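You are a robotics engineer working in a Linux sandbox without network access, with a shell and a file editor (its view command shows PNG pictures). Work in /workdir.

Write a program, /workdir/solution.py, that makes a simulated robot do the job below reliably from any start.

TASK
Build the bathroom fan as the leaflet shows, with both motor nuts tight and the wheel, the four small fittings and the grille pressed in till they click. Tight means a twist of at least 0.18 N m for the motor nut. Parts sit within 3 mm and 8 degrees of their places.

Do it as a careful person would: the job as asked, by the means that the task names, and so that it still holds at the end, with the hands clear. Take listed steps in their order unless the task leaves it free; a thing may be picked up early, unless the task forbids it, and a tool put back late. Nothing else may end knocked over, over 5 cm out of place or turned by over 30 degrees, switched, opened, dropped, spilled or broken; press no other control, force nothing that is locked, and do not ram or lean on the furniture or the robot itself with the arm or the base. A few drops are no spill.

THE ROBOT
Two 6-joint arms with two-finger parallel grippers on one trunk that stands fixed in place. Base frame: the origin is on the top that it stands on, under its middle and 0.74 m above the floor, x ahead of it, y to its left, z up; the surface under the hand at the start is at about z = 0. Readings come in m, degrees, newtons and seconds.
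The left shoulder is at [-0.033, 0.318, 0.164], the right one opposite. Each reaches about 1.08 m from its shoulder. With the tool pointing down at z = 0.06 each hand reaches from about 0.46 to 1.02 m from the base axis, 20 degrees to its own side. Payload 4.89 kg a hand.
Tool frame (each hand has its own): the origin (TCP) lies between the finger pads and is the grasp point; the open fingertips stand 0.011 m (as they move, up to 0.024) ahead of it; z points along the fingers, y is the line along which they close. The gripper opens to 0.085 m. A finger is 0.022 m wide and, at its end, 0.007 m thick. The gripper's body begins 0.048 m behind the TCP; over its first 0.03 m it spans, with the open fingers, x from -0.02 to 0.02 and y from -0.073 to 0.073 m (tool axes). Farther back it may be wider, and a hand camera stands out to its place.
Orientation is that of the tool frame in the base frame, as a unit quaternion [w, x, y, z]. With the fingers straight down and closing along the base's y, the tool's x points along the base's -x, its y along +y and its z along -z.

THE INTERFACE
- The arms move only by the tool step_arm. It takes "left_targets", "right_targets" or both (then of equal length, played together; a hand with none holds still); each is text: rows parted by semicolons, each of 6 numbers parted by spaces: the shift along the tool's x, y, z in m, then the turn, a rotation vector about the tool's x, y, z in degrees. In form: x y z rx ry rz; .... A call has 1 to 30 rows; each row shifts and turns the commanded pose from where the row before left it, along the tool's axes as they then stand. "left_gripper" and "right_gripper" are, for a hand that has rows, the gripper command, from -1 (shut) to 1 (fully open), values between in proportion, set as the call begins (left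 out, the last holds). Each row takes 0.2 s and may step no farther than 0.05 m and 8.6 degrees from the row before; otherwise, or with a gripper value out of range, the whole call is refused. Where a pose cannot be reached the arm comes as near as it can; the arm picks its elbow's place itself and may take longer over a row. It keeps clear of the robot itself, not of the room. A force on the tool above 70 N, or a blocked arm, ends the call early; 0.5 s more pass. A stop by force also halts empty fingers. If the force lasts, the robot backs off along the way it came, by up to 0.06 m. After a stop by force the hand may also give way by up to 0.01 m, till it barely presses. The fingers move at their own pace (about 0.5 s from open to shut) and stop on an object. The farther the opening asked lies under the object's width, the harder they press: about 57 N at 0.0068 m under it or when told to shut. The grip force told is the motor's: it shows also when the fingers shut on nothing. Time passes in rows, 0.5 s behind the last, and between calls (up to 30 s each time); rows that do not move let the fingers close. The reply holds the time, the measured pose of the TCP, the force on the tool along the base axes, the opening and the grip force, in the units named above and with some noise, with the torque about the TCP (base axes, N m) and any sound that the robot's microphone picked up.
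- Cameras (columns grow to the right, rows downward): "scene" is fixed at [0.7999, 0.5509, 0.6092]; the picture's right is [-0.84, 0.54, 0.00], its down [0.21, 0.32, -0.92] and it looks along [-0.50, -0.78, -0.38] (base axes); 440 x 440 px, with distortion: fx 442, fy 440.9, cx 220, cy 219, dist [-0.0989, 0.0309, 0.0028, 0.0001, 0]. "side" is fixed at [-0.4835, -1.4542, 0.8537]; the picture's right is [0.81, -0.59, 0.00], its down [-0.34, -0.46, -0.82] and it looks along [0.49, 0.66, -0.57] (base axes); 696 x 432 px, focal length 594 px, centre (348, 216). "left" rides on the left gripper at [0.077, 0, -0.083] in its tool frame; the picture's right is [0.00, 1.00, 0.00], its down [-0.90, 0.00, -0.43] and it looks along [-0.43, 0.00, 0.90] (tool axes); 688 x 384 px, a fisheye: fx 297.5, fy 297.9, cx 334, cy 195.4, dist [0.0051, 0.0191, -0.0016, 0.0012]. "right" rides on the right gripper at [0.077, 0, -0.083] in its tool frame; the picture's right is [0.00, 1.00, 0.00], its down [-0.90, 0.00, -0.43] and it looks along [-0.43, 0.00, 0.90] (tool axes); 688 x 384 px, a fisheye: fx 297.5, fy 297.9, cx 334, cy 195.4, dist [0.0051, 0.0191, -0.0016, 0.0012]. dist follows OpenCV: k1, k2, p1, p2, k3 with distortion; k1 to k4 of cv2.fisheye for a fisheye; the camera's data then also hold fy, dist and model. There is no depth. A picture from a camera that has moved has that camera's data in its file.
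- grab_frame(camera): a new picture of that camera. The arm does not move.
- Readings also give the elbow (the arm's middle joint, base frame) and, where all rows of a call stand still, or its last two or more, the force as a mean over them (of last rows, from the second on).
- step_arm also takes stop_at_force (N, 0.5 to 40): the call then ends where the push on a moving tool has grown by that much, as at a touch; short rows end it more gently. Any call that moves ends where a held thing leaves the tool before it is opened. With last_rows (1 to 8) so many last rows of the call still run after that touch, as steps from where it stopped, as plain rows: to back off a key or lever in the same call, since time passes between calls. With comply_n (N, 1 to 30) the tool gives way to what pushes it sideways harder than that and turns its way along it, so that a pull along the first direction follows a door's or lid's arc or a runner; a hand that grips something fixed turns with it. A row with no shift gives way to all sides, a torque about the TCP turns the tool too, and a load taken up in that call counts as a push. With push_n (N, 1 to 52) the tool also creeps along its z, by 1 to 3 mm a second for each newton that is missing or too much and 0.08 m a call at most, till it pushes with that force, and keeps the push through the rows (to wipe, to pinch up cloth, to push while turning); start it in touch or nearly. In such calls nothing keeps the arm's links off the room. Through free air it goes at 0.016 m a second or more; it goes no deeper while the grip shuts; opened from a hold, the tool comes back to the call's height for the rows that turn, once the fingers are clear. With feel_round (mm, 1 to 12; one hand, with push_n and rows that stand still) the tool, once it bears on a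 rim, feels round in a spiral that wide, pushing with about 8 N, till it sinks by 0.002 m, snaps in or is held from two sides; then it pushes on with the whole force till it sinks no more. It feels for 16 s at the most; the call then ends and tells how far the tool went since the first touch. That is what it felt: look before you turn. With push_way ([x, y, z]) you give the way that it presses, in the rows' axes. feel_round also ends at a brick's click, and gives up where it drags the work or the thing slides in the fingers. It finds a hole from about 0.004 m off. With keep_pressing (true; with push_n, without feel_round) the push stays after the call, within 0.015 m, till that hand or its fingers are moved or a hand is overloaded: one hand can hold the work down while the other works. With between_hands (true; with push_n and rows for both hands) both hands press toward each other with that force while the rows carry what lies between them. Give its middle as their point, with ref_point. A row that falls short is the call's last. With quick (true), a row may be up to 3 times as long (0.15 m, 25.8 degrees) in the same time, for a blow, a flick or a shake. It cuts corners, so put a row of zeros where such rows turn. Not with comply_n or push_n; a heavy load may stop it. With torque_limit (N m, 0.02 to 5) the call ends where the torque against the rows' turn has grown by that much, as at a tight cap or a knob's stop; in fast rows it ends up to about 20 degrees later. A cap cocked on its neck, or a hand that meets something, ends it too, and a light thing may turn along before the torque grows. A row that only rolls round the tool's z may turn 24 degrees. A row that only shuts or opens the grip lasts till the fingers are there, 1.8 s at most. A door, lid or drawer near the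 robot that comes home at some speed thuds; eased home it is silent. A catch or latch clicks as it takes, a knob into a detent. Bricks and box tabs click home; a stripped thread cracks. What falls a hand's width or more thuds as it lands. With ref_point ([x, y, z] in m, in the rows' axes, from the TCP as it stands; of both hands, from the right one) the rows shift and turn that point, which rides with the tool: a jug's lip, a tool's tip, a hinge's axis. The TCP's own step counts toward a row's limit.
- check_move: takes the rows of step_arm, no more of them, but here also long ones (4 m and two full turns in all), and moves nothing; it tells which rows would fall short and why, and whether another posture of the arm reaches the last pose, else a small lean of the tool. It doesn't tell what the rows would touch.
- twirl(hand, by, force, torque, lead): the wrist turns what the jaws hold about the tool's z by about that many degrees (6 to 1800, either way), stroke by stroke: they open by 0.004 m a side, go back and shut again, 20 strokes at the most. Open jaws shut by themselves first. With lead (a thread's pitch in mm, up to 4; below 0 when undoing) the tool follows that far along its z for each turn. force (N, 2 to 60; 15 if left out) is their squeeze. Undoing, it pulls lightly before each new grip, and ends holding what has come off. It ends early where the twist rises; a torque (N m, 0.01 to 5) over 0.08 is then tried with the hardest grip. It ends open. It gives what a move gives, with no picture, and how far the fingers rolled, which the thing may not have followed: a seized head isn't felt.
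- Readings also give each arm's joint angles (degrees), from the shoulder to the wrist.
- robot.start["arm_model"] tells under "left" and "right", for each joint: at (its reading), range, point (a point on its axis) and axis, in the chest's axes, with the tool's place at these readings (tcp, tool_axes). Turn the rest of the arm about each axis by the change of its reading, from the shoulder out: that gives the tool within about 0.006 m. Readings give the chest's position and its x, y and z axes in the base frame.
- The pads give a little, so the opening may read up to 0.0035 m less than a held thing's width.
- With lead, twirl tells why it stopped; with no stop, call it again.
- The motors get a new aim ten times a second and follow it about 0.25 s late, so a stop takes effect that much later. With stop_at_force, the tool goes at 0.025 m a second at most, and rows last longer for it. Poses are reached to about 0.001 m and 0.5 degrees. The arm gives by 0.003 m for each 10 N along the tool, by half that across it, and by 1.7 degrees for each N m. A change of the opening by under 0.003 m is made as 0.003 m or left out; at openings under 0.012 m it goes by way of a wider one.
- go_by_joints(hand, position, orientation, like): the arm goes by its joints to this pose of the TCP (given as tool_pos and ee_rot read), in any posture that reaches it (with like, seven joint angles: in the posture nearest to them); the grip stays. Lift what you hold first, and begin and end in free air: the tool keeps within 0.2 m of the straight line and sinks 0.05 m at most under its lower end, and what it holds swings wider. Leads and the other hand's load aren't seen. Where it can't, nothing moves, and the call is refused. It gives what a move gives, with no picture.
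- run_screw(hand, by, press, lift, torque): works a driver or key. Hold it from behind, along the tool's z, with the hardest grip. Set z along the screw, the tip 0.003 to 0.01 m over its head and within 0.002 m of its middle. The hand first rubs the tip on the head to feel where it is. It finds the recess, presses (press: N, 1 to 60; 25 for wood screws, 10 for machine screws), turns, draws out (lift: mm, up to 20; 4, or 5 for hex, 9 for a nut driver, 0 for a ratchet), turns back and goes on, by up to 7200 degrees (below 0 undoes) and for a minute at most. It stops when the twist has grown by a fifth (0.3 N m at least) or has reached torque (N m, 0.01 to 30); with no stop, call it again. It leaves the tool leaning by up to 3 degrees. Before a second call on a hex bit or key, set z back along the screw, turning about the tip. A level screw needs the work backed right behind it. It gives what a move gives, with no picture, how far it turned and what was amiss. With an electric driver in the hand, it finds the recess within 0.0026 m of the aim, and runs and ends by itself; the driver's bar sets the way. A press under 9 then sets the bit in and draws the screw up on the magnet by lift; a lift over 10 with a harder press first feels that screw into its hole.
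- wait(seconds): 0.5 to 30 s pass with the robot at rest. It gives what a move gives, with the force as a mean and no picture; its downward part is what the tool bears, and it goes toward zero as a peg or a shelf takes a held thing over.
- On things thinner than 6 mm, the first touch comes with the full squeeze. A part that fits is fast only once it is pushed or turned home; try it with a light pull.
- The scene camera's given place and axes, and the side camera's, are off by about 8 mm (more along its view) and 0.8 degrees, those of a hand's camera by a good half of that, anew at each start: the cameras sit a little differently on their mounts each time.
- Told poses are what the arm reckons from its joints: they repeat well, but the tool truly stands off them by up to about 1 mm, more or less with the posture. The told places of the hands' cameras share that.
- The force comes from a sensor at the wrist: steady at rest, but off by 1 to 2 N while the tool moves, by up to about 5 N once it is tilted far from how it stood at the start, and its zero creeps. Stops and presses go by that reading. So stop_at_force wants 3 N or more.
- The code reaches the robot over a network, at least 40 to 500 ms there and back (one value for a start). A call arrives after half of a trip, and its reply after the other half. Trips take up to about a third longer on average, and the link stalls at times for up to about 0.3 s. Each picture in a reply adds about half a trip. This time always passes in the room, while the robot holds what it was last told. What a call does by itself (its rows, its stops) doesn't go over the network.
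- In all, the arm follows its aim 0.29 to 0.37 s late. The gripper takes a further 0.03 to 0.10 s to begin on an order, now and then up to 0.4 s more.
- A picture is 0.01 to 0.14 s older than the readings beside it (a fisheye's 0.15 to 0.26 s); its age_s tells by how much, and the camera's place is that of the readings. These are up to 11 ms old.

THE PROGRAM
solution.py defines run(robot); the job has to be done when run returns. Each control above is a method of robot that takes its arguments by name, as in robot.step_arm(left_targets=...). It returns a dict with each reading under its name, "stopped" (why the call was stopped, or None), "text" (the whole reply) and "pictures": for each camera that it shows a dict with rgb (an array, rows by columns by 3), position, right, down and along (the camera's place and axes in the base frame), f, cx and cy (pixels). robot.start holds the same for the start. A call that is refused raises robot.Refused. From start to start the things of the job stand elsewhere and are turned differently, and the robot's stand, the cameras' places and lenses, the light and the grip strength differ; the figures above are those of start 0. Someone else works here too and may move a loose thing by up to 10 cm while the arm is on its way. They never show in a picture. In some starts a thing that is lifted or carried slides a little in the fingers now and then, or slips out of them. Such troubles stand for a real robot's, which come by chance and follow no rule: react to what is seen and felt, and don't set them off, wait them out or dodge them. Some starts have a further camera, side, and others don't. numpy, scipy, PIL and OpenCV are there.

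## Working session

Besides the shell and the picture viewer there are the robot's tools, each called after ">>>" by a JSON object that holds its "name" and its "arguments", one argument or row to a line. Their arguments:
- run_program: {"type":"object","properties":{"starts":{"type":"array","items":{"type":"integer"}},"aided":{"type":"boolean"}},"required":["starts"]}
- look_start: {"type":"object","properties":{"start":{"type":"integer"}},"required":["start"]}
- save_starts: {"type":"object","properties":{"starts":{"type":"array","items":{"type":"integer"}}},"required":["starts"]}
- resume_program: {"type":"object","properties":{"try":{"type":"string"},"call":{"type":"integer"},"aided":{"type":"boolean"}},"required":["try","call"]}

Start 0 reads:
time_s: 0.0
left_tool_pos: [0.3844, -0.0597, 0.3073]
left_ee_rot: [0.0, 0.0, 1.0, 0.0]
left_ft_force: [0.0, 0.0, 0.0]
left_ft_torque: [0.0, 0.0, 0.0]
left_finger_gap: 0.0851
left_grasp_force: 0.0
left_joint angles: [42.5, 9.8, 0.0, 85.1, 94.9, 90.0, 42.5]
left_elbow: [0.109, 0.3659, 0.5831]
right_tool_pos: [0.2076, -0.9168, 0.3582]
right_ee_rot: [0.0, 0.0, 1.0, 0.0]
right_ft_force: [0.0, 0.0, 0.0]
right_ft_torque: [0.0, 0.0, 0.0]
right_finger_gap: 0.0851
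right_grasp_force: 0.1
right_joint angles: [-88.4, 1.2, 0.0, 87.1, 88.3, 90.0, -88.4]
right_elbow: [0.067, -0.4291, 0.5891]
chest position: [0.0001, -0.0, 0.1638]
chest axes: [[1.0, 0.0, 0.0], [0.0, 1.0, 0.0], [0.0, 0.0, 1.0]]
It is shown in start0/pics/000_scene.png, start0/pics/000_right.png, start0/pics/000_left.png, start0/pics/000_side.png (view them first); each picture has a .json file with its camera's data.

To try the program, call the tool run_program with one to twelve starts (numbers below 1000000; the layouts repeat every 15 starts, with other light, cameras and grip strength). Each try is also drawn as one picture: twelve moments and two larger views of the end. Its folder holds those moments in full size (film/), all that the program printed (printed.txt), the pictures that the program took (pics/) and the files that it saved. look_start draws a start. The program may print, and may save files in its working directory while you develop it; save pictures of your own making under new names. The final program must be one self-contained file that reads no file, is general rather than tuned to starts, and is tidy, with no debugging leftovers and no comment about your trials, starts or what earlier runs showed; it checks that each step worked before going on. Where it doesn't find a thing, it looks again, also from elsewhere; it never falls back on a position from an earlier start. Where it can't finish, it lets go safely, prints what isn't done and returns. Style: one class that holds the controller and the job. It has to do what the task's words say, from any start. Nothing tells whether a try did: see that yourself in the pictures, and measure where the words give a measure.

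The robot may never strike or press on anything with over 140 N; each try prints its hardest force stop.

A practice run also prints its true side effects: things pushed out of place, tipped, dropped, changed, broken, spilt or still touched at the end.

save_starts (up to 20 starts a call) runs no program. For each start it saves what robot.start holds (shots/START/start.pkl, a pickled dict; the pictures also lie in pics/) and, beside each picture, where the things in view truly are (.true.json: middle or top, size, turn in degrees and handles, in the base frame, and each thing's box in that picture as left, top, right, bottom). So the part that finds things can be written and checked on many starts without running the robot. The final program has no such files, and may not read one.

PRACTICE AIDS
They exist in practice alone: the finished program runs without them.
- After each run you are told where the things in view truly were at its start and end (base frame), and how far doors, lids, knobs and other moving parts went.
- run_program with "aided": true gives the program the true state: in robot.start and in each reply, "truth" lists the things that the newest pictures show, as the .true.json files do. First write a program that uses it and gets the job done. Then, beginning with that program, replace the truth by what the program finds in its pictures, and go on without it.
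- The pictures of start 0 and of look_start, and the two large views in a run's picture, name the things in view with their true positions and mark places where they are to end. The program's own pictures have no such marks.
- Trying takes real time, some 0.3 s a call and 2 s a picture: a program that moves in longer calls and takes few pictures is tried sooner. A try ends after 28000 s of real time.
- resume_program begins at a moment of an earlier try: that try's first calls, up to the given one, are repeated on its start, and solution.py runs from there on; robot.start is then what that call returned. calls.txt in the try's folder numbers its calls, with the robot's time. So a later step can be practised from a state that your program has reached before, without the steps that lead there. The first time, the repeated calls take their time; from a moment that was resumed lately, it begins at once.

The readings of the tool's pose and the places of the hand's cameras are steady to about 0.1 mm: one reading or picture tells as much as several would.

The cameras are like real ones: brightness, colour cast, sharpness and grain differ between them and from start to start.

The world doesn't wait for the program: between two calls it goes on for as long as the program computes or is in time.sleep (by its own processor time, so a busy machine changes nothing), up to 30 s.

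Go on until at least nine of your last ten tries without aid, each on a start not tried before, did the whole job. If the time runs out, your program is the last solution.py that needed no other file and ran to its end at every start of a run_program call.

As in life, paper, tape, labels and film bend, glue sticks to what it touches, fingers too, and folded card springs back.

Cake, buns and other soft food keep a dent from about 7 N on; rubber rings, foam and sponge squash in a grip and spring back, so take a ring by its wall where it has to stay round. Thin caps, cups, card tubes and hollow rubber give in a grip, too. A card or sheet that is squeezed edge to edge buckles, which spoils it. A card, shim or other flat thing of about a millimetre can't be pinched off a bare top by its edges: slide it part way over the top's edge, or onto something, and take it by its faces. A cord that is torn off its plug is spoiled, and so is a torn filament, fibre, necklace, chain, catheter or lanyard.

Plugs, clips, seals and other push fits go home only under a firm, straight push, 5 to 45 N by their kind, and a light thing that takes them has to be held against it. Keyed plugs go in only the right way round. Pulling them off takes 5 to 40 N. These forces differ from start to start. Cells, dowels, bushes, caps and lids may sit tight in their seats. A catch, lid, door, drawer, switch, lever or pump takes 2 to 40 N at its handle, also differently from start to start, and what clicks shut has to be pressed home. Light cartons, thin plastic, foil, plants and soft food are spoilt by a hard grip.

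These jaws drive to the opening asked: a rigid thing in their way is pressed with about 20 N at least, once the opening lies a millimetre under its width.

```bash
cd /workdir; ls -laR . | head -60; nproc; free -g; python3 -c "import cv2, numpy, scipy; print(cv2.__version__, numpy.__version__, scipy.__version__)"; python3 --version
```

```text
.:
total 16
drwxr-xr-x  4 agent agent 4096 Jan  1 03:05 .
drwxr-xr-x 22 root  root  4096 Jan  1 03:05 ..
drwxr-xr-x  2 agent agent 4096 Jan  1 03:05 pics
drwxr-xr-x  3 agent agent 4096 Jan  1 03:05 start0

./pics:
total 8
drwxr-xr-x 2 agent agent 4096 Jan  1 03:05 .
drwxr-xr-x 4 agent agent 4096 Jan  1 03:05 ..

./start0:
total 12
drwxr-xr-x 3 agent agent 4096 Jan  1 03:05 .
drwxr-xr-x 4 agent agent 4096 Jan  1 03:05 ..
drwxr-xr-x 2 agent agent 4096 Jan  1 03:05 pics

./start0/pics:
total 1596
drwxr-xr-x 2 agent agent   4096 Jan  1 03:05 .
drwxr-xr-x 3 agent agent   4096 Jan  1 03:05 ..
-rw-r--r-- 1 agent agent    271 Jan  1  1970 000_left.json
-rw-r--r-- 1 agent agent 425541 Jan  1  1970 000_left.png
-rw-r--r-- 1 agent agent    270 Jan  1  1970 000_right.json
-rw-r--r-- 1 agent agent 388414 Jan  1  1970 000_right.png
-rw-r--r-- 1 agent agent    274 Jan  1  1970 000_scene.json
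-rw-r--r-- 1 agent agent 310755 Jan  1  1970 000_scene.png
-rw-r--r-- 1 agent agent    197 Jan  1  1970 000_side.json
-rw-r--r-- 1 agent agent 482990 Jan  1  1970 000_side.png
2
               total        used        free      shared  buff/cache   available
Mem:               3           0           3           0           0           3
Swap:              0           0           0
4.12.0 2.3.5 1.16.1
Python 3.13.15
```

View /workdir/start0/pics/000_scene.png

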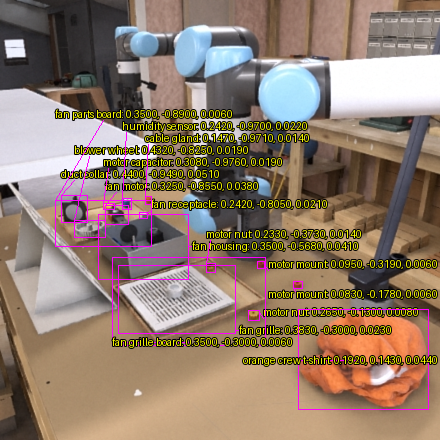

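View /workdir/start0/pics/000_right.png

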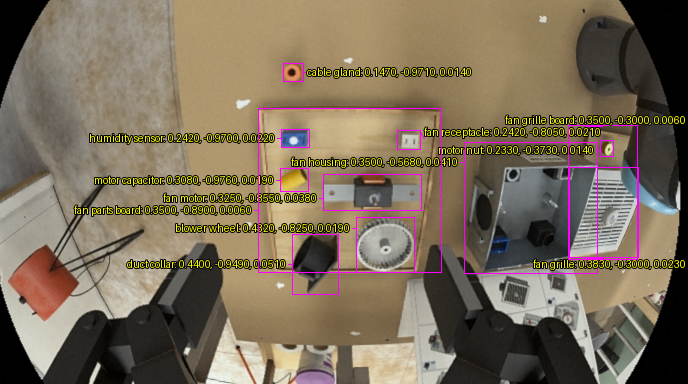

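View /workdir/start0/pics/000_left.png

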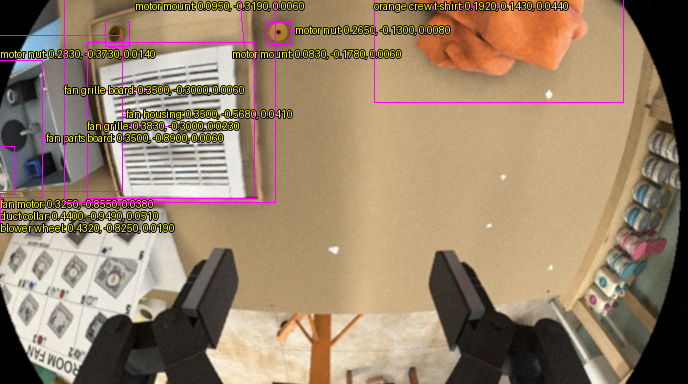

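View /workdir/start0/pics/000_side.png

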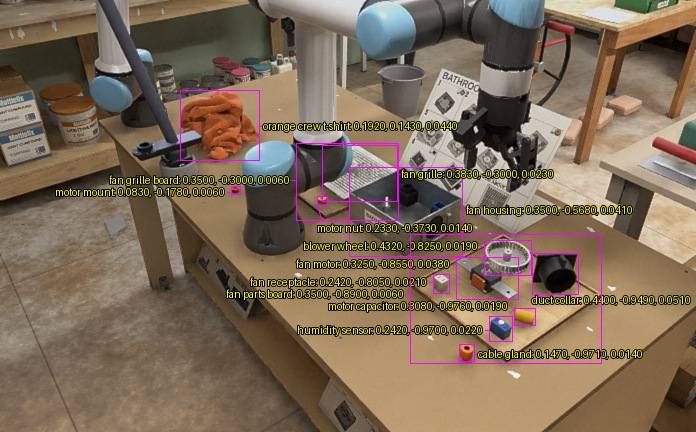

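>>> {"name": "save_starts", "arguments": {
  "starts": [0,1,2,3,4,5,6,7,8,9,10,11,12,13,14]
}}

```text
shots/0: start.pkl, pics/000_scene.true.json, pics/000_right.true.json, pics/000_left.true.json, pics/000_side.true.json
shots/1: start.pkl, pics/000_scene.true.json, pics/000_right.true.json, pics/000_left.true.json, pics/000_side.true.json
shots/2: start.pkl, pics/000_scene.true.json, pics/000_right.true.json, pics/000_left.true.json, pics/000_side.true.json
shots/3: start.pkl, pics/000_scene.true.json, pics/000_right.true.json, pics/000_left.true.json, pics/000_side.true.json
shots/4: start.pkl, pics/000_scene.true.json, pics/000_right.true.json, pics/000_left.true.json, pics/000_side.true.json
shots/5: start.pkl, pics/000_scene.true.json, pics/000_right.true.json, pics/000_left.true.json, pics/000_side.true.json
shots/6: start.pkl, pics/000_scene.true.json, pics/000_right.true.json, pics/000_left.true.json, pics/000_side.true.json
shots/7: start.pkl, pics/000_scene.true.json, pics/000_right.true.json, pics/000_left.true.json, pics/000_side.true.json
shots/8: start.pkl, pics/000_scene.true.json, pics/000_right.true.json, pics/000_left.true.json, pics/000_side.true.json
shots/9: start.pkl, pics/000_scene.true.json, pics/000_right.true.json, pics/000_left.true.json, pics/000_side.true.json
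shots/10: start.pkl, pics/000_scene.true.json, pics/000_right.true.json, pics/000_left.true.json, pics/000_side.true.json
shots/11: start.pkl, pics/000_scene.true.json, pics/000_right.true.json, pics/000_left.true.json, pics/000_side.true.json
shots/12: start.pkl, pics/000_scene.true.json, pics/000_right.true.json, pics/000_left.true.json, pics/000_side.true.json
shots/13: start.pkl, pics/000_scene.true.json, pics/000_right.true.json, pics/000_left.true.json, pics/000_side.true.json
shots/14: start.pkl, pics/000_scene.true.json, pics/000_right.true.json, pics/000_left.true.json, pics/000_side.true.json
```

```bash
cd /workdir; cat start0/pics/*.json; ls -R shots | head -40
```

```text
{"position": [0.3073, -0.0577, 0.3901], "right": [-0.0, 1.0, -0.0001], "down": [0.9026, 0.0001, 0.4304], "along": [0.4304, -0.0001, -0.9026], "f": 297.5, "cx": 334.0, "cy": 195.4, "fy": 297.9, "dist": [0.0051, 0.0191, -0.0016, 0.0012], "model": "fisheye", "age_s": 0.211}{"position": [0.13, -0.9174, 0.4403], "right": [0.0001, 1.0, 0.0004], "down": [0.9032, -0.0003, 0.4293], "along": [0.4293, 0.0004, -0.9032], "f": 297.5, "cx": 334.0, "cy": 195.4, "fy": 297.9, "dist": [0.0051, 0.0191, -0.0016, 0.0012], "model": "fisheye", "age_s": 0.163}{"position": [0.7999, 0.5509, 0.6092], "right": [-0.842, 0.5394, 0.0], "down": [0.206, 0.3216, -0.9242], "along": [-0.4985, -0.7782, -0.3819], "f": 442.0, "cx": 220.0, "cy": 219.0, "fy": 440.9, "dist": [-0.0989, 0.0309, 0.0028, 0.0001, 0], "model": "radial", "age_s": 0.039}{"position": [-0.4835, -1.4542, 0.8537], "right": [0.8062, -0.5917, 0.0], "down": [-0.3361, -0.4579, -0.823], "along": [0.487, 0.6635, -0.568], "f": 593.5, "cx": 348.0, "cy": 216.0, "age_s": 0.045}shots:
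0
1
10
11
12
13
14
2
3
4
5
6
7
8
9

shots/0:
pics
start.pkl

shots/0/pics:
000_left.json
000_left.png
000_left.true.json
000_right.json
000_right.png
000_right.true.json
000_scene.json
000_scene.png
000_scene.true.json
000_side.json
000_side.png
000_side.true.json

shots/1:
pics
start.pkl

shots/1/pics:
```

```bash
cd /workdir; python3 -c "
import pickle, json
s=pickle.load(open('shots/0/start.pkl','rb'))
for k,v in s.items():
    if k=='pictures':
        for c,p in v.items(): print(c,{a:(b if a!='rgb' else b.shape) for a,b in p.items()})
    else: print(k,':',v)
"; for c in scene right left side; do echo $c; cat shots/0/pics/000_$c.true.json; echo; done
```

```text
stopped : None
text : time_s: 0.0
left_tool_pos: [0.3844, -0.0597, 0.3073]
left_ee_rot: [0.0, 0.0, 1.0, 0.0]
left_ft_force: [0.0, 0.0, 0.0]
left_ft_torque: [0.0, 0.0, 0.0]
left_finger_gap: 0.0851
left_grasp_force: 0.0
left_joint angles: [42.5, 9.8, 0.0, 85.1, 94.9, 90.0, 42.5]
left_elbow: [0.109, 0.3659, 0.5831]
right_tool_pos: [0.2076, -0.9168, 0.3582]
right_ee_rot: [0.0, 0.0, 1.0, 0.0]
right_ft_force: [0.0, 0.0, 0.0]
right_ft_torque: [0.0, 0.0, 0.0]
right_finger_gap: 0.0851
right_grasp_force: 0.1
right_joint angles: [-88.4, 1.2, 0.0, 87.1, 88.3, 90.0, -88.4]
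right_elbow: [0.067, -0.4291, 0.5891]
chest position: [0.0001, -0.0, 0.1638]
chest axes: [[1.0, 0.0, 0.0], [0.0, 1.0, 0.0], [0.0, 0.0, 1.0]]
time_s : 0.0
left_tool_pos : [0.3844, -0.0597, 0.3073]
left_ee_rot : [0.0, 0.0, 1.0, 0.0]
left_ft_force : [0.0, 0.0, 0.0]
left_ft_torque : [0.0, 0.0, 0.0]
left_finger_gap : 0.0851
left_grasp_force : 0.0
left_joint angles : [42.5, 9.8, 0.0, 85.1, 94.9, 90.0, 42.5]
left_elbow : [0.109, 0.3659, 0.5831]
right_tool_pos : [0.2076, -0.9168, 0.3582]
right_ee_rot : [0.0, 0.0, 1.0, 0.0]
right_ft_force : [0.0, 0.0, 0.0]
right_ft_torque : [0.0, 0.0, 0.0]
right_finger_gap : 0.0851
right_grasp_force : 0.1
right_joint angles : [-88.4, 1.2, 0.0, 87.1, 88.3, 90.0, -88.4]
right_elbow : [0.067, -0.4291, 0.5891]
chest position : [0.0001, -0.0, 0.1638]
chest axes : [[1.0, 0.0, 0.0], [0.0, 1.0, 0.0], [0.0, 0.0, 1.0]]
scene {'position': array([0.7999, 0.5509, 0.6092]), 'right': array([-0.842 ,  0.5394,  0.    ]), 'down': array([ 0.206 ,  0.3216, -0.9242]), 'along': array([-0.4985, -0.7782, -0.3819]), 'f': 442.0, 'cx': 220.0, 'cy': 219.0, 'fy': 440.9, 'dist': array([-0.0989,  0.0309,  0.0028,  0.0001,  0.    ]), 'model': 'radial', 'age_s': 0.039, 'rgb': (440, 440, 3)}
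right {'position': array([ 0.13  , -0.9174,  0.4403]), 'right': array([1.e-04, 1.e+00, 4.e-04]), 'down': array([ 9.032e-01, -3.000e-04,  4.293e-01]), 'along': array([ 4.293e-01,  4.000e-04, -9.032e-01]), 'f': 297.5, 'cx': 334.0, 'cy': 195.4, 'fy': 297.9, 'dist': array([ 0.0051,  0.0191, -0.0016,  0.0012]), 'model': 'fisheye', 'age_s': 0.163, 'rgb': (384, 688, 3)}
left {'position': array([ 0.3073, -0.0577,  0.3901]), 'right': array([-0.e+00,  1.e+00, -1.e-04]), 'down': array([9.026e-01, 1.000e-04, 4.304e-01]), 'along': array([ 4.304e-01, -1.000e-04, -9.026e-01]), 'f': 297.5, 'cx': 334.0, 'cy': 195.4, 'fy': 297.9, 'dist': array([ 0.0051,  0.0191, -0.0016,  0.0012]), 'model': 'fisheye', 'age_s': 0.211, 'rgb': (384, 688, 3)}
side {'position': array([-0.4835, -1.4542,  0.8537]), 'right': array([ 0.8062, -0.5917,  0.    ]), 'down': array([-0.3361, -0.4579, -0.823 ]), 'along': array([ 0.487 ,  0.6635, -0.568 ]), 'f': 593.5, 'cx': 348.0, 'cy': 216.0, 'age_s': 0.045, 'rgb': (432, 696, 3)}
arm_model : {'left': {'at': [42.54, 9.81, 0.0, 85.08, 94.95, 90.0, 42.55], 'range': [[-170.0, 170.0], [-95.0, 112.0], [0.0, 0.0], [2.0, 164.0], [-66.0, 273.0], [-170.0, 170.0], [-175.0, 175.0]], 'point': [[0.06, 0.42, 0.0], [-0.0333, 0.3183, 0.0], [-0.0333, 0.3183, 0.0], [0.1086, 0.3659, 0.4188], [0.3964, 0.1018, 0.3854], [0.3105, 0.0082, 0.3854], [0.3842, -0.0594, 0.2855]], 'axis': [[0.0, 0.0, -1.0], [0.6761, 0.7368, 0.0], [0.0, 0.0, 0.0], [0.6761, 0.7368, 0.0], [-0.6761, -0.7368, 0.0], [0.7368, -0.6761, 0.0011], [-0.0008, 0.0007, 1.0]], 'slides': [False, False, False, False, False, False, False], 'tcp': [0.3844, -0.0595, 0.1435], 'tool_axes': [[-1.0, -0.0001, -0.0008], [-0.0001, 1.0, -0.0007], [0.0008, -0.0007, -1.0]]}, 'right': {'at': [-88.44, 1.2, 0.0, 87.13, 88.34, 90.0, -88.41], 'range': [[-170.0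, 170.0], [-95.0, 112.0], [0.0, 0.0], [2.0, 164.0], [-66.0, 273.0], [-170.0, 170.0], [-175.0, 175.0]], 'point': [[0.06, -0.42, 0.0], [0.1979, -0.4162, 0.0], [0.1979, -0.4162, 0.0], [0.0672, -0.4287, 0.4249], [0.0779, -0.8204, 0.4364], [0.2049, -0.8169, 0.4364], [0.2076, -0.9169, 0.3364]], 'axis': [[0.0, 0.0, 1.0], [0.9996, 0.0273, 0.0], [0.0, 0.0, 0.0], [0.9996, 0.0273, 0.0], [-0.9996, -0.0273, 0.0], [-0.0273, 0.9996, -0.0002], [0.0, -0.0002, -1.0]], 'slides': [False, False, False, False, False, False, False], 'tcp': [0.2076, -0.9169, 0.1944], 'tool_axes': [[-1.0, 0.0004, 0.0], [0.0004, 1.0, -0.0002], [0.0, -0.0002, -1.0]]}}
scene
{"time_s": 0.0, "things": [{"name": "fan housing", "centre": [0.35, -0.568, 0.041], "size": [0.209, 0.19, 0.082], "yaw": -86.0, "tilt": 0, "foot_top_z": [0.0, 0.082], "box": [98, 214, 188, 279]}, {"name": "motor mount", "centre": [0.095, -0.319, 0.006], "size": [0.022, 0.022, 0.012], "yaw": -152.0, "tilt": 0, "foot_top_z": [0.0, 0.012], "box": [257, 261, 264, 268]}, {"name": "fan motor", "centre": [0.325, -0.855, 0.038], "size": [0.15, 0.052, 0.064], "yaw": -90.0, "tilt": 0, "foot_top_z": [0.006, 0.07], "box": [105, 205, 128, 224]}, {"name": "motor mount", "centre": [0.083, -0.178, 0.006], "size": [0.022, 0.022, 0.012], "yaw": 159.0, "tilt": 0, "foot_top_z": [0.0, 0.012], "box": [293, 281, 302, 288]}, {"name": "duct collar", "centre": [0.44, -0.949, 0.051], "size": [0.042, 0.084, 0.09], "yaw": -124.0, "tilt": 0, "foot_top_z": [0.006, 0.096], "box": [61, 195, 87, 222]}, {"name": "motor nut", "centre": [0.265, -0.13, 0.008], "size": [0.026, 0.026, 0.015], "yaw": -90.0, "tilt": 0, "foot_top_z": [0.0, 0.015], "box": [248, 310, 259, 320]}, {"name": "motor capacitor", "centre": [0.308, -0.976, 0.019], "size": [0.025, 0.025, 0.037], "yaw": -60.0, "tilt":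 90, "foot_top_z": [0.006, 0.031], "box": [103, 203, 114, 209]}, {"name": "motor nut", "centre": [0.233, -0.373, 0.014], "size": [0.026, 0.026, 0.015], "yaw": 159.0, "tilt": 0, "foot_top_z": [0.006, 0.021], "box": [206, 263, 215, 272]}, {"name": "blower wheel", "centre": [0.432, -0.825, 0.019], "size": [0.1, 0.1, 0.026], "yaw": -90.0, "tilt": 0, "foot_top_z": [0.006, 0.032], "box": [74, 220, 105, 237]}, {"name": "fan grille", "centre": [0.383, -0.3, 0.023], "size": [0.222, 0.212, 0.033], "yaw": -90.0, "tilt": 0, "foot_top_z": [0.006, 0.039], "box": [118, 265, 235, 333]}, {"name": "fan receptacle", "centre": [0.242, -0.805, 0.021], "size": [0.024, 0.02, 0.03], "yaw": -90.0, "tilt": 0, "foot_top_z": [0.006, 0.036], "box": [139, 212, 147, 218]}, {"name": "cable gland", "centre": [0.147, -0.971, 0.014], "size": [0.025, 0.024, 0.028], "yaw": 29.0, "tilt": 0, "foot_top_z": [0.0, 0.028], "box": [145, 196, 151, 204]}, {"name": "humidity sensor", "centre": [0.242, -0.97, 0.022], "size": [0.036, 0.02, 0.032], "yaw": -90.0, "tilt": 0, "foot_top_z": [0.006, 0.038], "box": [122, 198, 131, 209]}, {"name": "orange crew t-shirt", "centre": [0.192, 0.143, 0.044], "corners": [[0.127, -0.005, 0.007], [0.277, 0.042, 0.002], [0.255, 0.218, 0.061], [0.102, 0.214, 0.003]], "top_z": 0.144, "own_corners": [[0.098, 0.135, 0.003], [0.202, 0.162, 0.002], [0.111, 0.014, 0.012], [0.123, 0.202, 0.001]], "lies_open": 0.12, "neck": [0.302, 0.111, 0.004], "box": [298, 309, 428, 409]}, {"name": "fan parts board", "centre": [0.35, -0.89, 0.006], "size": [0.27, 0.3, 0.012], "yaw": -90.0, "tilt": 0, "foot_top_z": [0.0, 0.012], "box": [55, 200, 151, 246]}, {"name": "fan grille board", "centre": [0.35, -0.3, 0.006], "size": [0.27, 0.3, 0.012], "yaw": -90.0, "tilt": 0, "foot_top_z": [0.0, 0.012], "box": [112, 257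, 265, 345]}]}
right
{"time_s": 0.0, "things": [{"name": "fan housing", "centre": [0.35, -0.568, 0.041], "size": [0.209, 0.19, 0.082], "yaw": -86.0, "tilt": 0, "foot_top_z": [0.0, 0.082], "box": [464, 142, 597, 273]}, {"name": "motor mount", "centre": [0.095, -0.319, 0.006], "size": [0.022, 0.022, 0.012], "yaw": -152.0, "tilt": 0, "foot_top_z": [0.0, 0.012]}, {"name": "fan motor", "centre": [0.325, -0.855, 0.038], "size": [0.15, 0.052, 0.064], "yaw": -90.0, "tilt": 0, "foot_top_z": [0.006, 0.07], "box": [323, 174, 421, 210]}, {"name": "motor mount", "centre": [0.083, -0.178, 0.006], "size": [0.022, 0.022, 0.012], "yaw": 159.0, "tilt": 0, "foot_top_z": [0.0, 0.012]}, {"name": "duct collar", "centre": [0.44, -0.949, 0.051], "size": [0.042, 0.084, 0.09], "yaw": -124.0, "tilt": 0, "foot_top_z": [0.006, 0.096], "box": [292, 234, 338, 294]}, {"name": "motor nut", "centre": [0.265, -0.13, 0.008], "size": [0.026, 0.026, 0.015], "yaw": -90.0, "tilt": 0, "foot_top_z": [0.0, 0.015]}, {"name": "motor capacitor", "centre": [0.308, -0.976, 0.019], "size": [0.025, 0.025, 0.037], "yaw": -60.0, "tilt": 90, "foot_top_z": [0.006, 0.031], "box": [280, 168, 308, 191]}, {"name": "motor nut", "centre": [0.233, -0.373, 0.014], "size": [0.026, 0.026, 0.015], "yaw": 159.0, "tilt": 0, "foot_top_z": [0.006, 0.021], "box": [600, 140, 613, 156]}, {"name": "blower wheel", "centre": [0.432, -0.825, 0.019], "size": [0.1, 0.1, 0.026], "yaw": -90.0, "tilt": 0, "foot_top_z": [0.006, 0.032], "box": [356, 217, 414, 272]}, {"name": "fan grille", "centre": [0.383, -0.3, 0.023], "size": [0.222, 0.212, 0.033], "yaw": -90.0, "tilt": 0, "foot_top_z": [0.006, 0.039], "box": [569, 167, 638, 257]}, {"name": "fan receptacle", "centre": [0.242, -0.805, 0.021], "size": [0.024, 0.02, 0.03], "yaw": -90.0, "tilt": 0, "foot_top_z":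 [0.006, 0.036], "box": [397, 130, 420, 149]}, {"name": "cable gland", "centre": [0.147, -0.971, 0.014], "size": [0.025, 0.024, 0.028], "yaw": 29.0, "tilt": 0, "foot_top_z": [0.0, 0.028], "box": [283, 63, 303, 81]}, {"name": "humidity sensor", "centre": [0.242, -0.97, 0.022], "size": [0.036, 0.02, 0.032], "yaw": -90.0, "tilt": 0, "foot_top_z": [0.006, 0.038], "box": [281, 129, 309, 147]}, {"name": "orange crew t-shirt", "centre": [0.192, 0.143, 0.044], "corners": [[0.127, -0.005, 0.007], [0.277, 0.042, 0.002], [0.255, 0.218, 0.061], [0.102, 0.214, 0.003]], "top_z": 0.144, "own_corners": [[0.098, 0.135, 0.003], [0.202, 0.162, 0.002], [0.111, 0.014, 0.012], [0.123, 0.202, 0.001]], "lies_open": 0.12, "neck": [0.302, 0.111, 0.004]}, {"name": "fan parts board", "centre": [0.35, -0.89, 0.006], "size": [0.27, 0.3, 0.012], "yaw": -90.0, "tilt": 0, "foot_top_z": [0.0, 0.012], "box": [258, 108, 441, 272]}, {"name": "fan grille board", "centre": [0.35, -0.3, 0.006], "size": [0.27, 0.3, 0.012], "yaw": -90.0, "tilt": 0, "foot_top_z": [0.0, 0.012], "box": [568, 125, 637, 259]}]}
left
{"time_s": 0.0, "things": [{"name": "fan housing", "centre": [0.35, -0.568, 0.041], "size": [0.209, 0.19, 0.082], "yaw": -86.0, "tilt": 0, "foot_top_z": [0.0, 0.082], "box": [-16, 35, 122, 191]}, {"name": "motor mount", "centre": [0.095, -0.319, 0.006], "size": [0.022, 0.022, 0.012], "yaw": -152.0, "tilt": 0, "foot_top_z": [0.0, 0.012], "box": [135, -77, 163, -51]}, {"name": "fan motor", "centre": [0.325, -0.855, 0.038], "size": [0.15, 0.052, 0.064], "yaw": -90.0, "tilt": 0, "foot_top_z": [0.006, 0.07], "box": [-13, 124, -9, 135]}, {"name": "motor mount", "centre": [0.083, -0.178, 0.006], "size": [0.022, 0.022, 0.012], "yaw": 159.0, "tilt": 0, "foot_top_z": [0.0, 0.012], "box": [232, -103, 257, -81]}, {"name":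 "duct collar", "centre": [0.44, -0.949, 0.051], "size": [0.042, 0.084, 0.09], "yaw": -124.0, "tilt": 0, "foot_top_z": [0.006, 0.096], "box": [-16, 164, -12, 192]}, {"name": "motor nut", "centre": [0.265, -0.13, 0.008], "size": [0.026, 0.026, 0.015], "yaw": -90.0, "tilt": 0, "foot_top_z": [0.0, 0.015], "box": [267, 22, 291, 44]}, {"name": "motor capacitor", "centre": [0.308, -0.976, 0.019], "size": [0.025, 0.025, 0.037], "yaw": -60.0, "tilt": 90, "foot_top_z": [0.006, 0.031]}, {"name": "motor nut", "centre": [0.233, -0.373, 0.014], "size": [0.026, 0.026, 0.015], "yaw": 159.0, "tilt": 0, "foot_top_z": [0.006, 0.021], "box": [105, 21, 129, 46]}, {"name": "blower wheel", "centre": [0.432, -0.825, 0.019], "size": [0.1, 0.1, 0.026], "yaw": -90.0, "tilt": 0, "foot_top_z": [0.006, 0.032], "box": [-16, 146, 14, 193]}, {"name": "fan grille", "centre": [0.383, -0.3, 0.023], "size": [0.222, 0.212, 0.033], "yaw": -90.0, "tilt": 0, "foot_top_z": [0.006, 0.039], "box": [87, 42, 254, 198]}, {"name": "fan receptacle", "centre": [0.242, -0.805, 0.021], "size": [0.024, 0.02, 0.03], "yaw": -90.0, "tilt": 0, "foot_top_z": [0.006, 0.036]}, {"name": "cable gland", "centre": [0.147, -0.971, 0.014], "size": [0.025, 0.024, 0.028], "yaw": 29.0, "tilt": 0, "foot_top_z": [0.0, 0.028]}, {"name": "humidity sensor", "centre": [0.242, -0.97, 0.022], "size": [0.036, 0.02, 0.032], "yaw": -90.0, "tilt": 0, "foot_top_z": [0.006, 0.038]}, {"name": "orange crew t-shirt", "centre": [0.192, 0.143, 0.044], "corners": [[0.127, -0.005, 0.007], [0.277, 0.042, 0.002], [0.255, 0.218, 0.061], [0.102, 0.214, 0.003]], "top_z": 0.144, "own_corners": [[0.098, 0.135, 0.003], [0.202, 0.162, 0.002], [0.111, 0.014, 0.012], [0.123, 0.202, 0.001]], "lies_open": 0.12, "neck": [0.302, 0.111, 0.004], "box": [374, -118, 623, 102]},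 {"name": "fan parts board", "centre": [0.35, -0.89, 0.006], "size": [0.27, 0.3, 0.012], "yaw": -90.0, "tilt": 0, "foot_top_z": [0.0, 0.012], "box": [-16, 60, 42, 197]}, {"name": "fan grille board", "centre": [0.35, -0.3, 0.006], "size": [0.27, 0.3, 0.012], "yaw": -90.0, "tilt": 0, "foot_top_z": [0.0, 0.012], "box": [64, -19, 275, 202]}]}
side
{"time_s": 0.0, "things": [{"name": "fan housing", "centre": [0.35, -0.568, 0.041], "size": [0.209, 0.19, 0.082], "yaw": -86.0, "tilt": 0, "foot_top_z": [0.0, 0.082], "box": [349, 167, 462, 256]}, {"name": "motor mount", "centre": [0.095, -0.319, 0.006], "size": [0.022, 0.022, 0.012], "yaw": -152.0, "tilt": 0, "foot_top_z": [0.0, 0.012]}, {"name": "fan motor", "centre": [0.325, -0.855, 0.038], "size": [0.15, 0.052, 0.064], "yaw": -90.0, "tilt": 0, "foot_top_z": [0.006, 0.07], "box": [456, 257, 518, 299]}, {"name": "motor mount", "centre": [0.083, -0.178, 0.006], "size": [0.022, 0.022, 0.012], "yaw": 159.0, "tilt": 0, "foot_top_z": [0.0, 0.012], "box": [231, 186, 240, 194]}, {"name": "duct collar", "centre": [0.44, -0.949, 0.051], "size": [0.042, 0.084, 0.09], "yaw": -124.0, "tilt": 0, "foot_top_z": [0.006, 0.096], "box": [532, 253, 578, 294]}, {"name": "motor nut", "centre": [0.265, -0.13, 0.008], "size": [0.026, 0.026, 0.015], "yaw": -90.0, "tilt": 0, "foot_top_z": [0.0, 0.015]}, {"name": "motor capacitor", "centre": [0.308, -0.976, 0.019], "size": [0.025, 0.025, 0.037], "yaw": -60.0, "tilt": 90, "foot_top_z": [0.006, 0.031], "box": [514, 308, 535, 325]}, {"name": "motor nut", "centre": [0.233, -0.373, 0.014], "size": [0.026, 0.026, 0.015], "yaw": 159.0, "tilt": 0, "foot_top_z": [0.006, 0.021], "box": [317, 196, 327, 205]}, {"name": "blower wheel", "centre": [0.432, -0.825, 0.019], "size": [0.1, 0.1, 0.026], "yaw": -90.0, "tilt":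 0, "foot_top_z": [0.006, 0.032], "box": [484, 240, 531, 275]}, {"name": "fan grille", "centre": [0.383, -0.3, 0.023], "size": [0.222, 0.212, 0.033], "yaw": -90.0, "tilt": 0, "foot_top_z": [0.006, 0.039], "box": [322, 145, 397, 201]}, {"name": "fan receptacle", "centre": [0.242, -0.805, 0.021], "size": [0.024, 0.02, 0.03], "yaw": -90.0, "tilt": 0, "foot_top_z": [0.006, 0.036], "box": [433, 274, 449, 293]}, {"name": "cable gland", "centre": [0.147, -0.971, 0.014], "size": [0.025, 0.024, 0.028], "yaw": 29.0, "tilt": 0, "foot_top_z": [0.0, 0.028], "box": [459, 344, 474, 361]}, {"name": "humidity sensor", "centre": [0.242, -0.97, 0.022], "size": [0.036, 0.02, 0.032], "yaw": -90.0, "tilt": 0, "foot_top_z": [0.006, 0.038], "box": [489, 316, 512, 341]}, {"name": "orange crew t-shirt", "centre": [0.192, 0.143, 0.044], "corners": [[0.127, -0.005, 0.007], [0.277, 0.042, 0.002], [0.255, 0.218, 0.061], [0.102, 0.214, 0.003]], "top_z": 0.144, "own_corners": [[0.098, 0.135, 0.003], [0.202, 0.162, 0.002], [0.111, 0.014, 0.012], [0.123, 0.202, 0.001]], "lies_open": 0.12, "neck": [0.302, 0.111, 0.004], "box": [180, 90, 259, 160]}, {"name": "fan parts board", "centre": [0.35, -0.89, 0.006], "size": [0.27, 0.3, 0.012], "yaw": -90.0, "tilt": 0, "foot_top_z": [0.0, 0.012], "box": [410, 234, 601, 363]}, {"name": "fan grille board", "centre": [0.35, -0.3, 0.006], "size": [0.27, 0.3, 0.012], "yaw": -90.0, "tilt": 0, "foot_top_z": [0.0, 0.012], "box": [296, 143, 398, 220]}]}
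```

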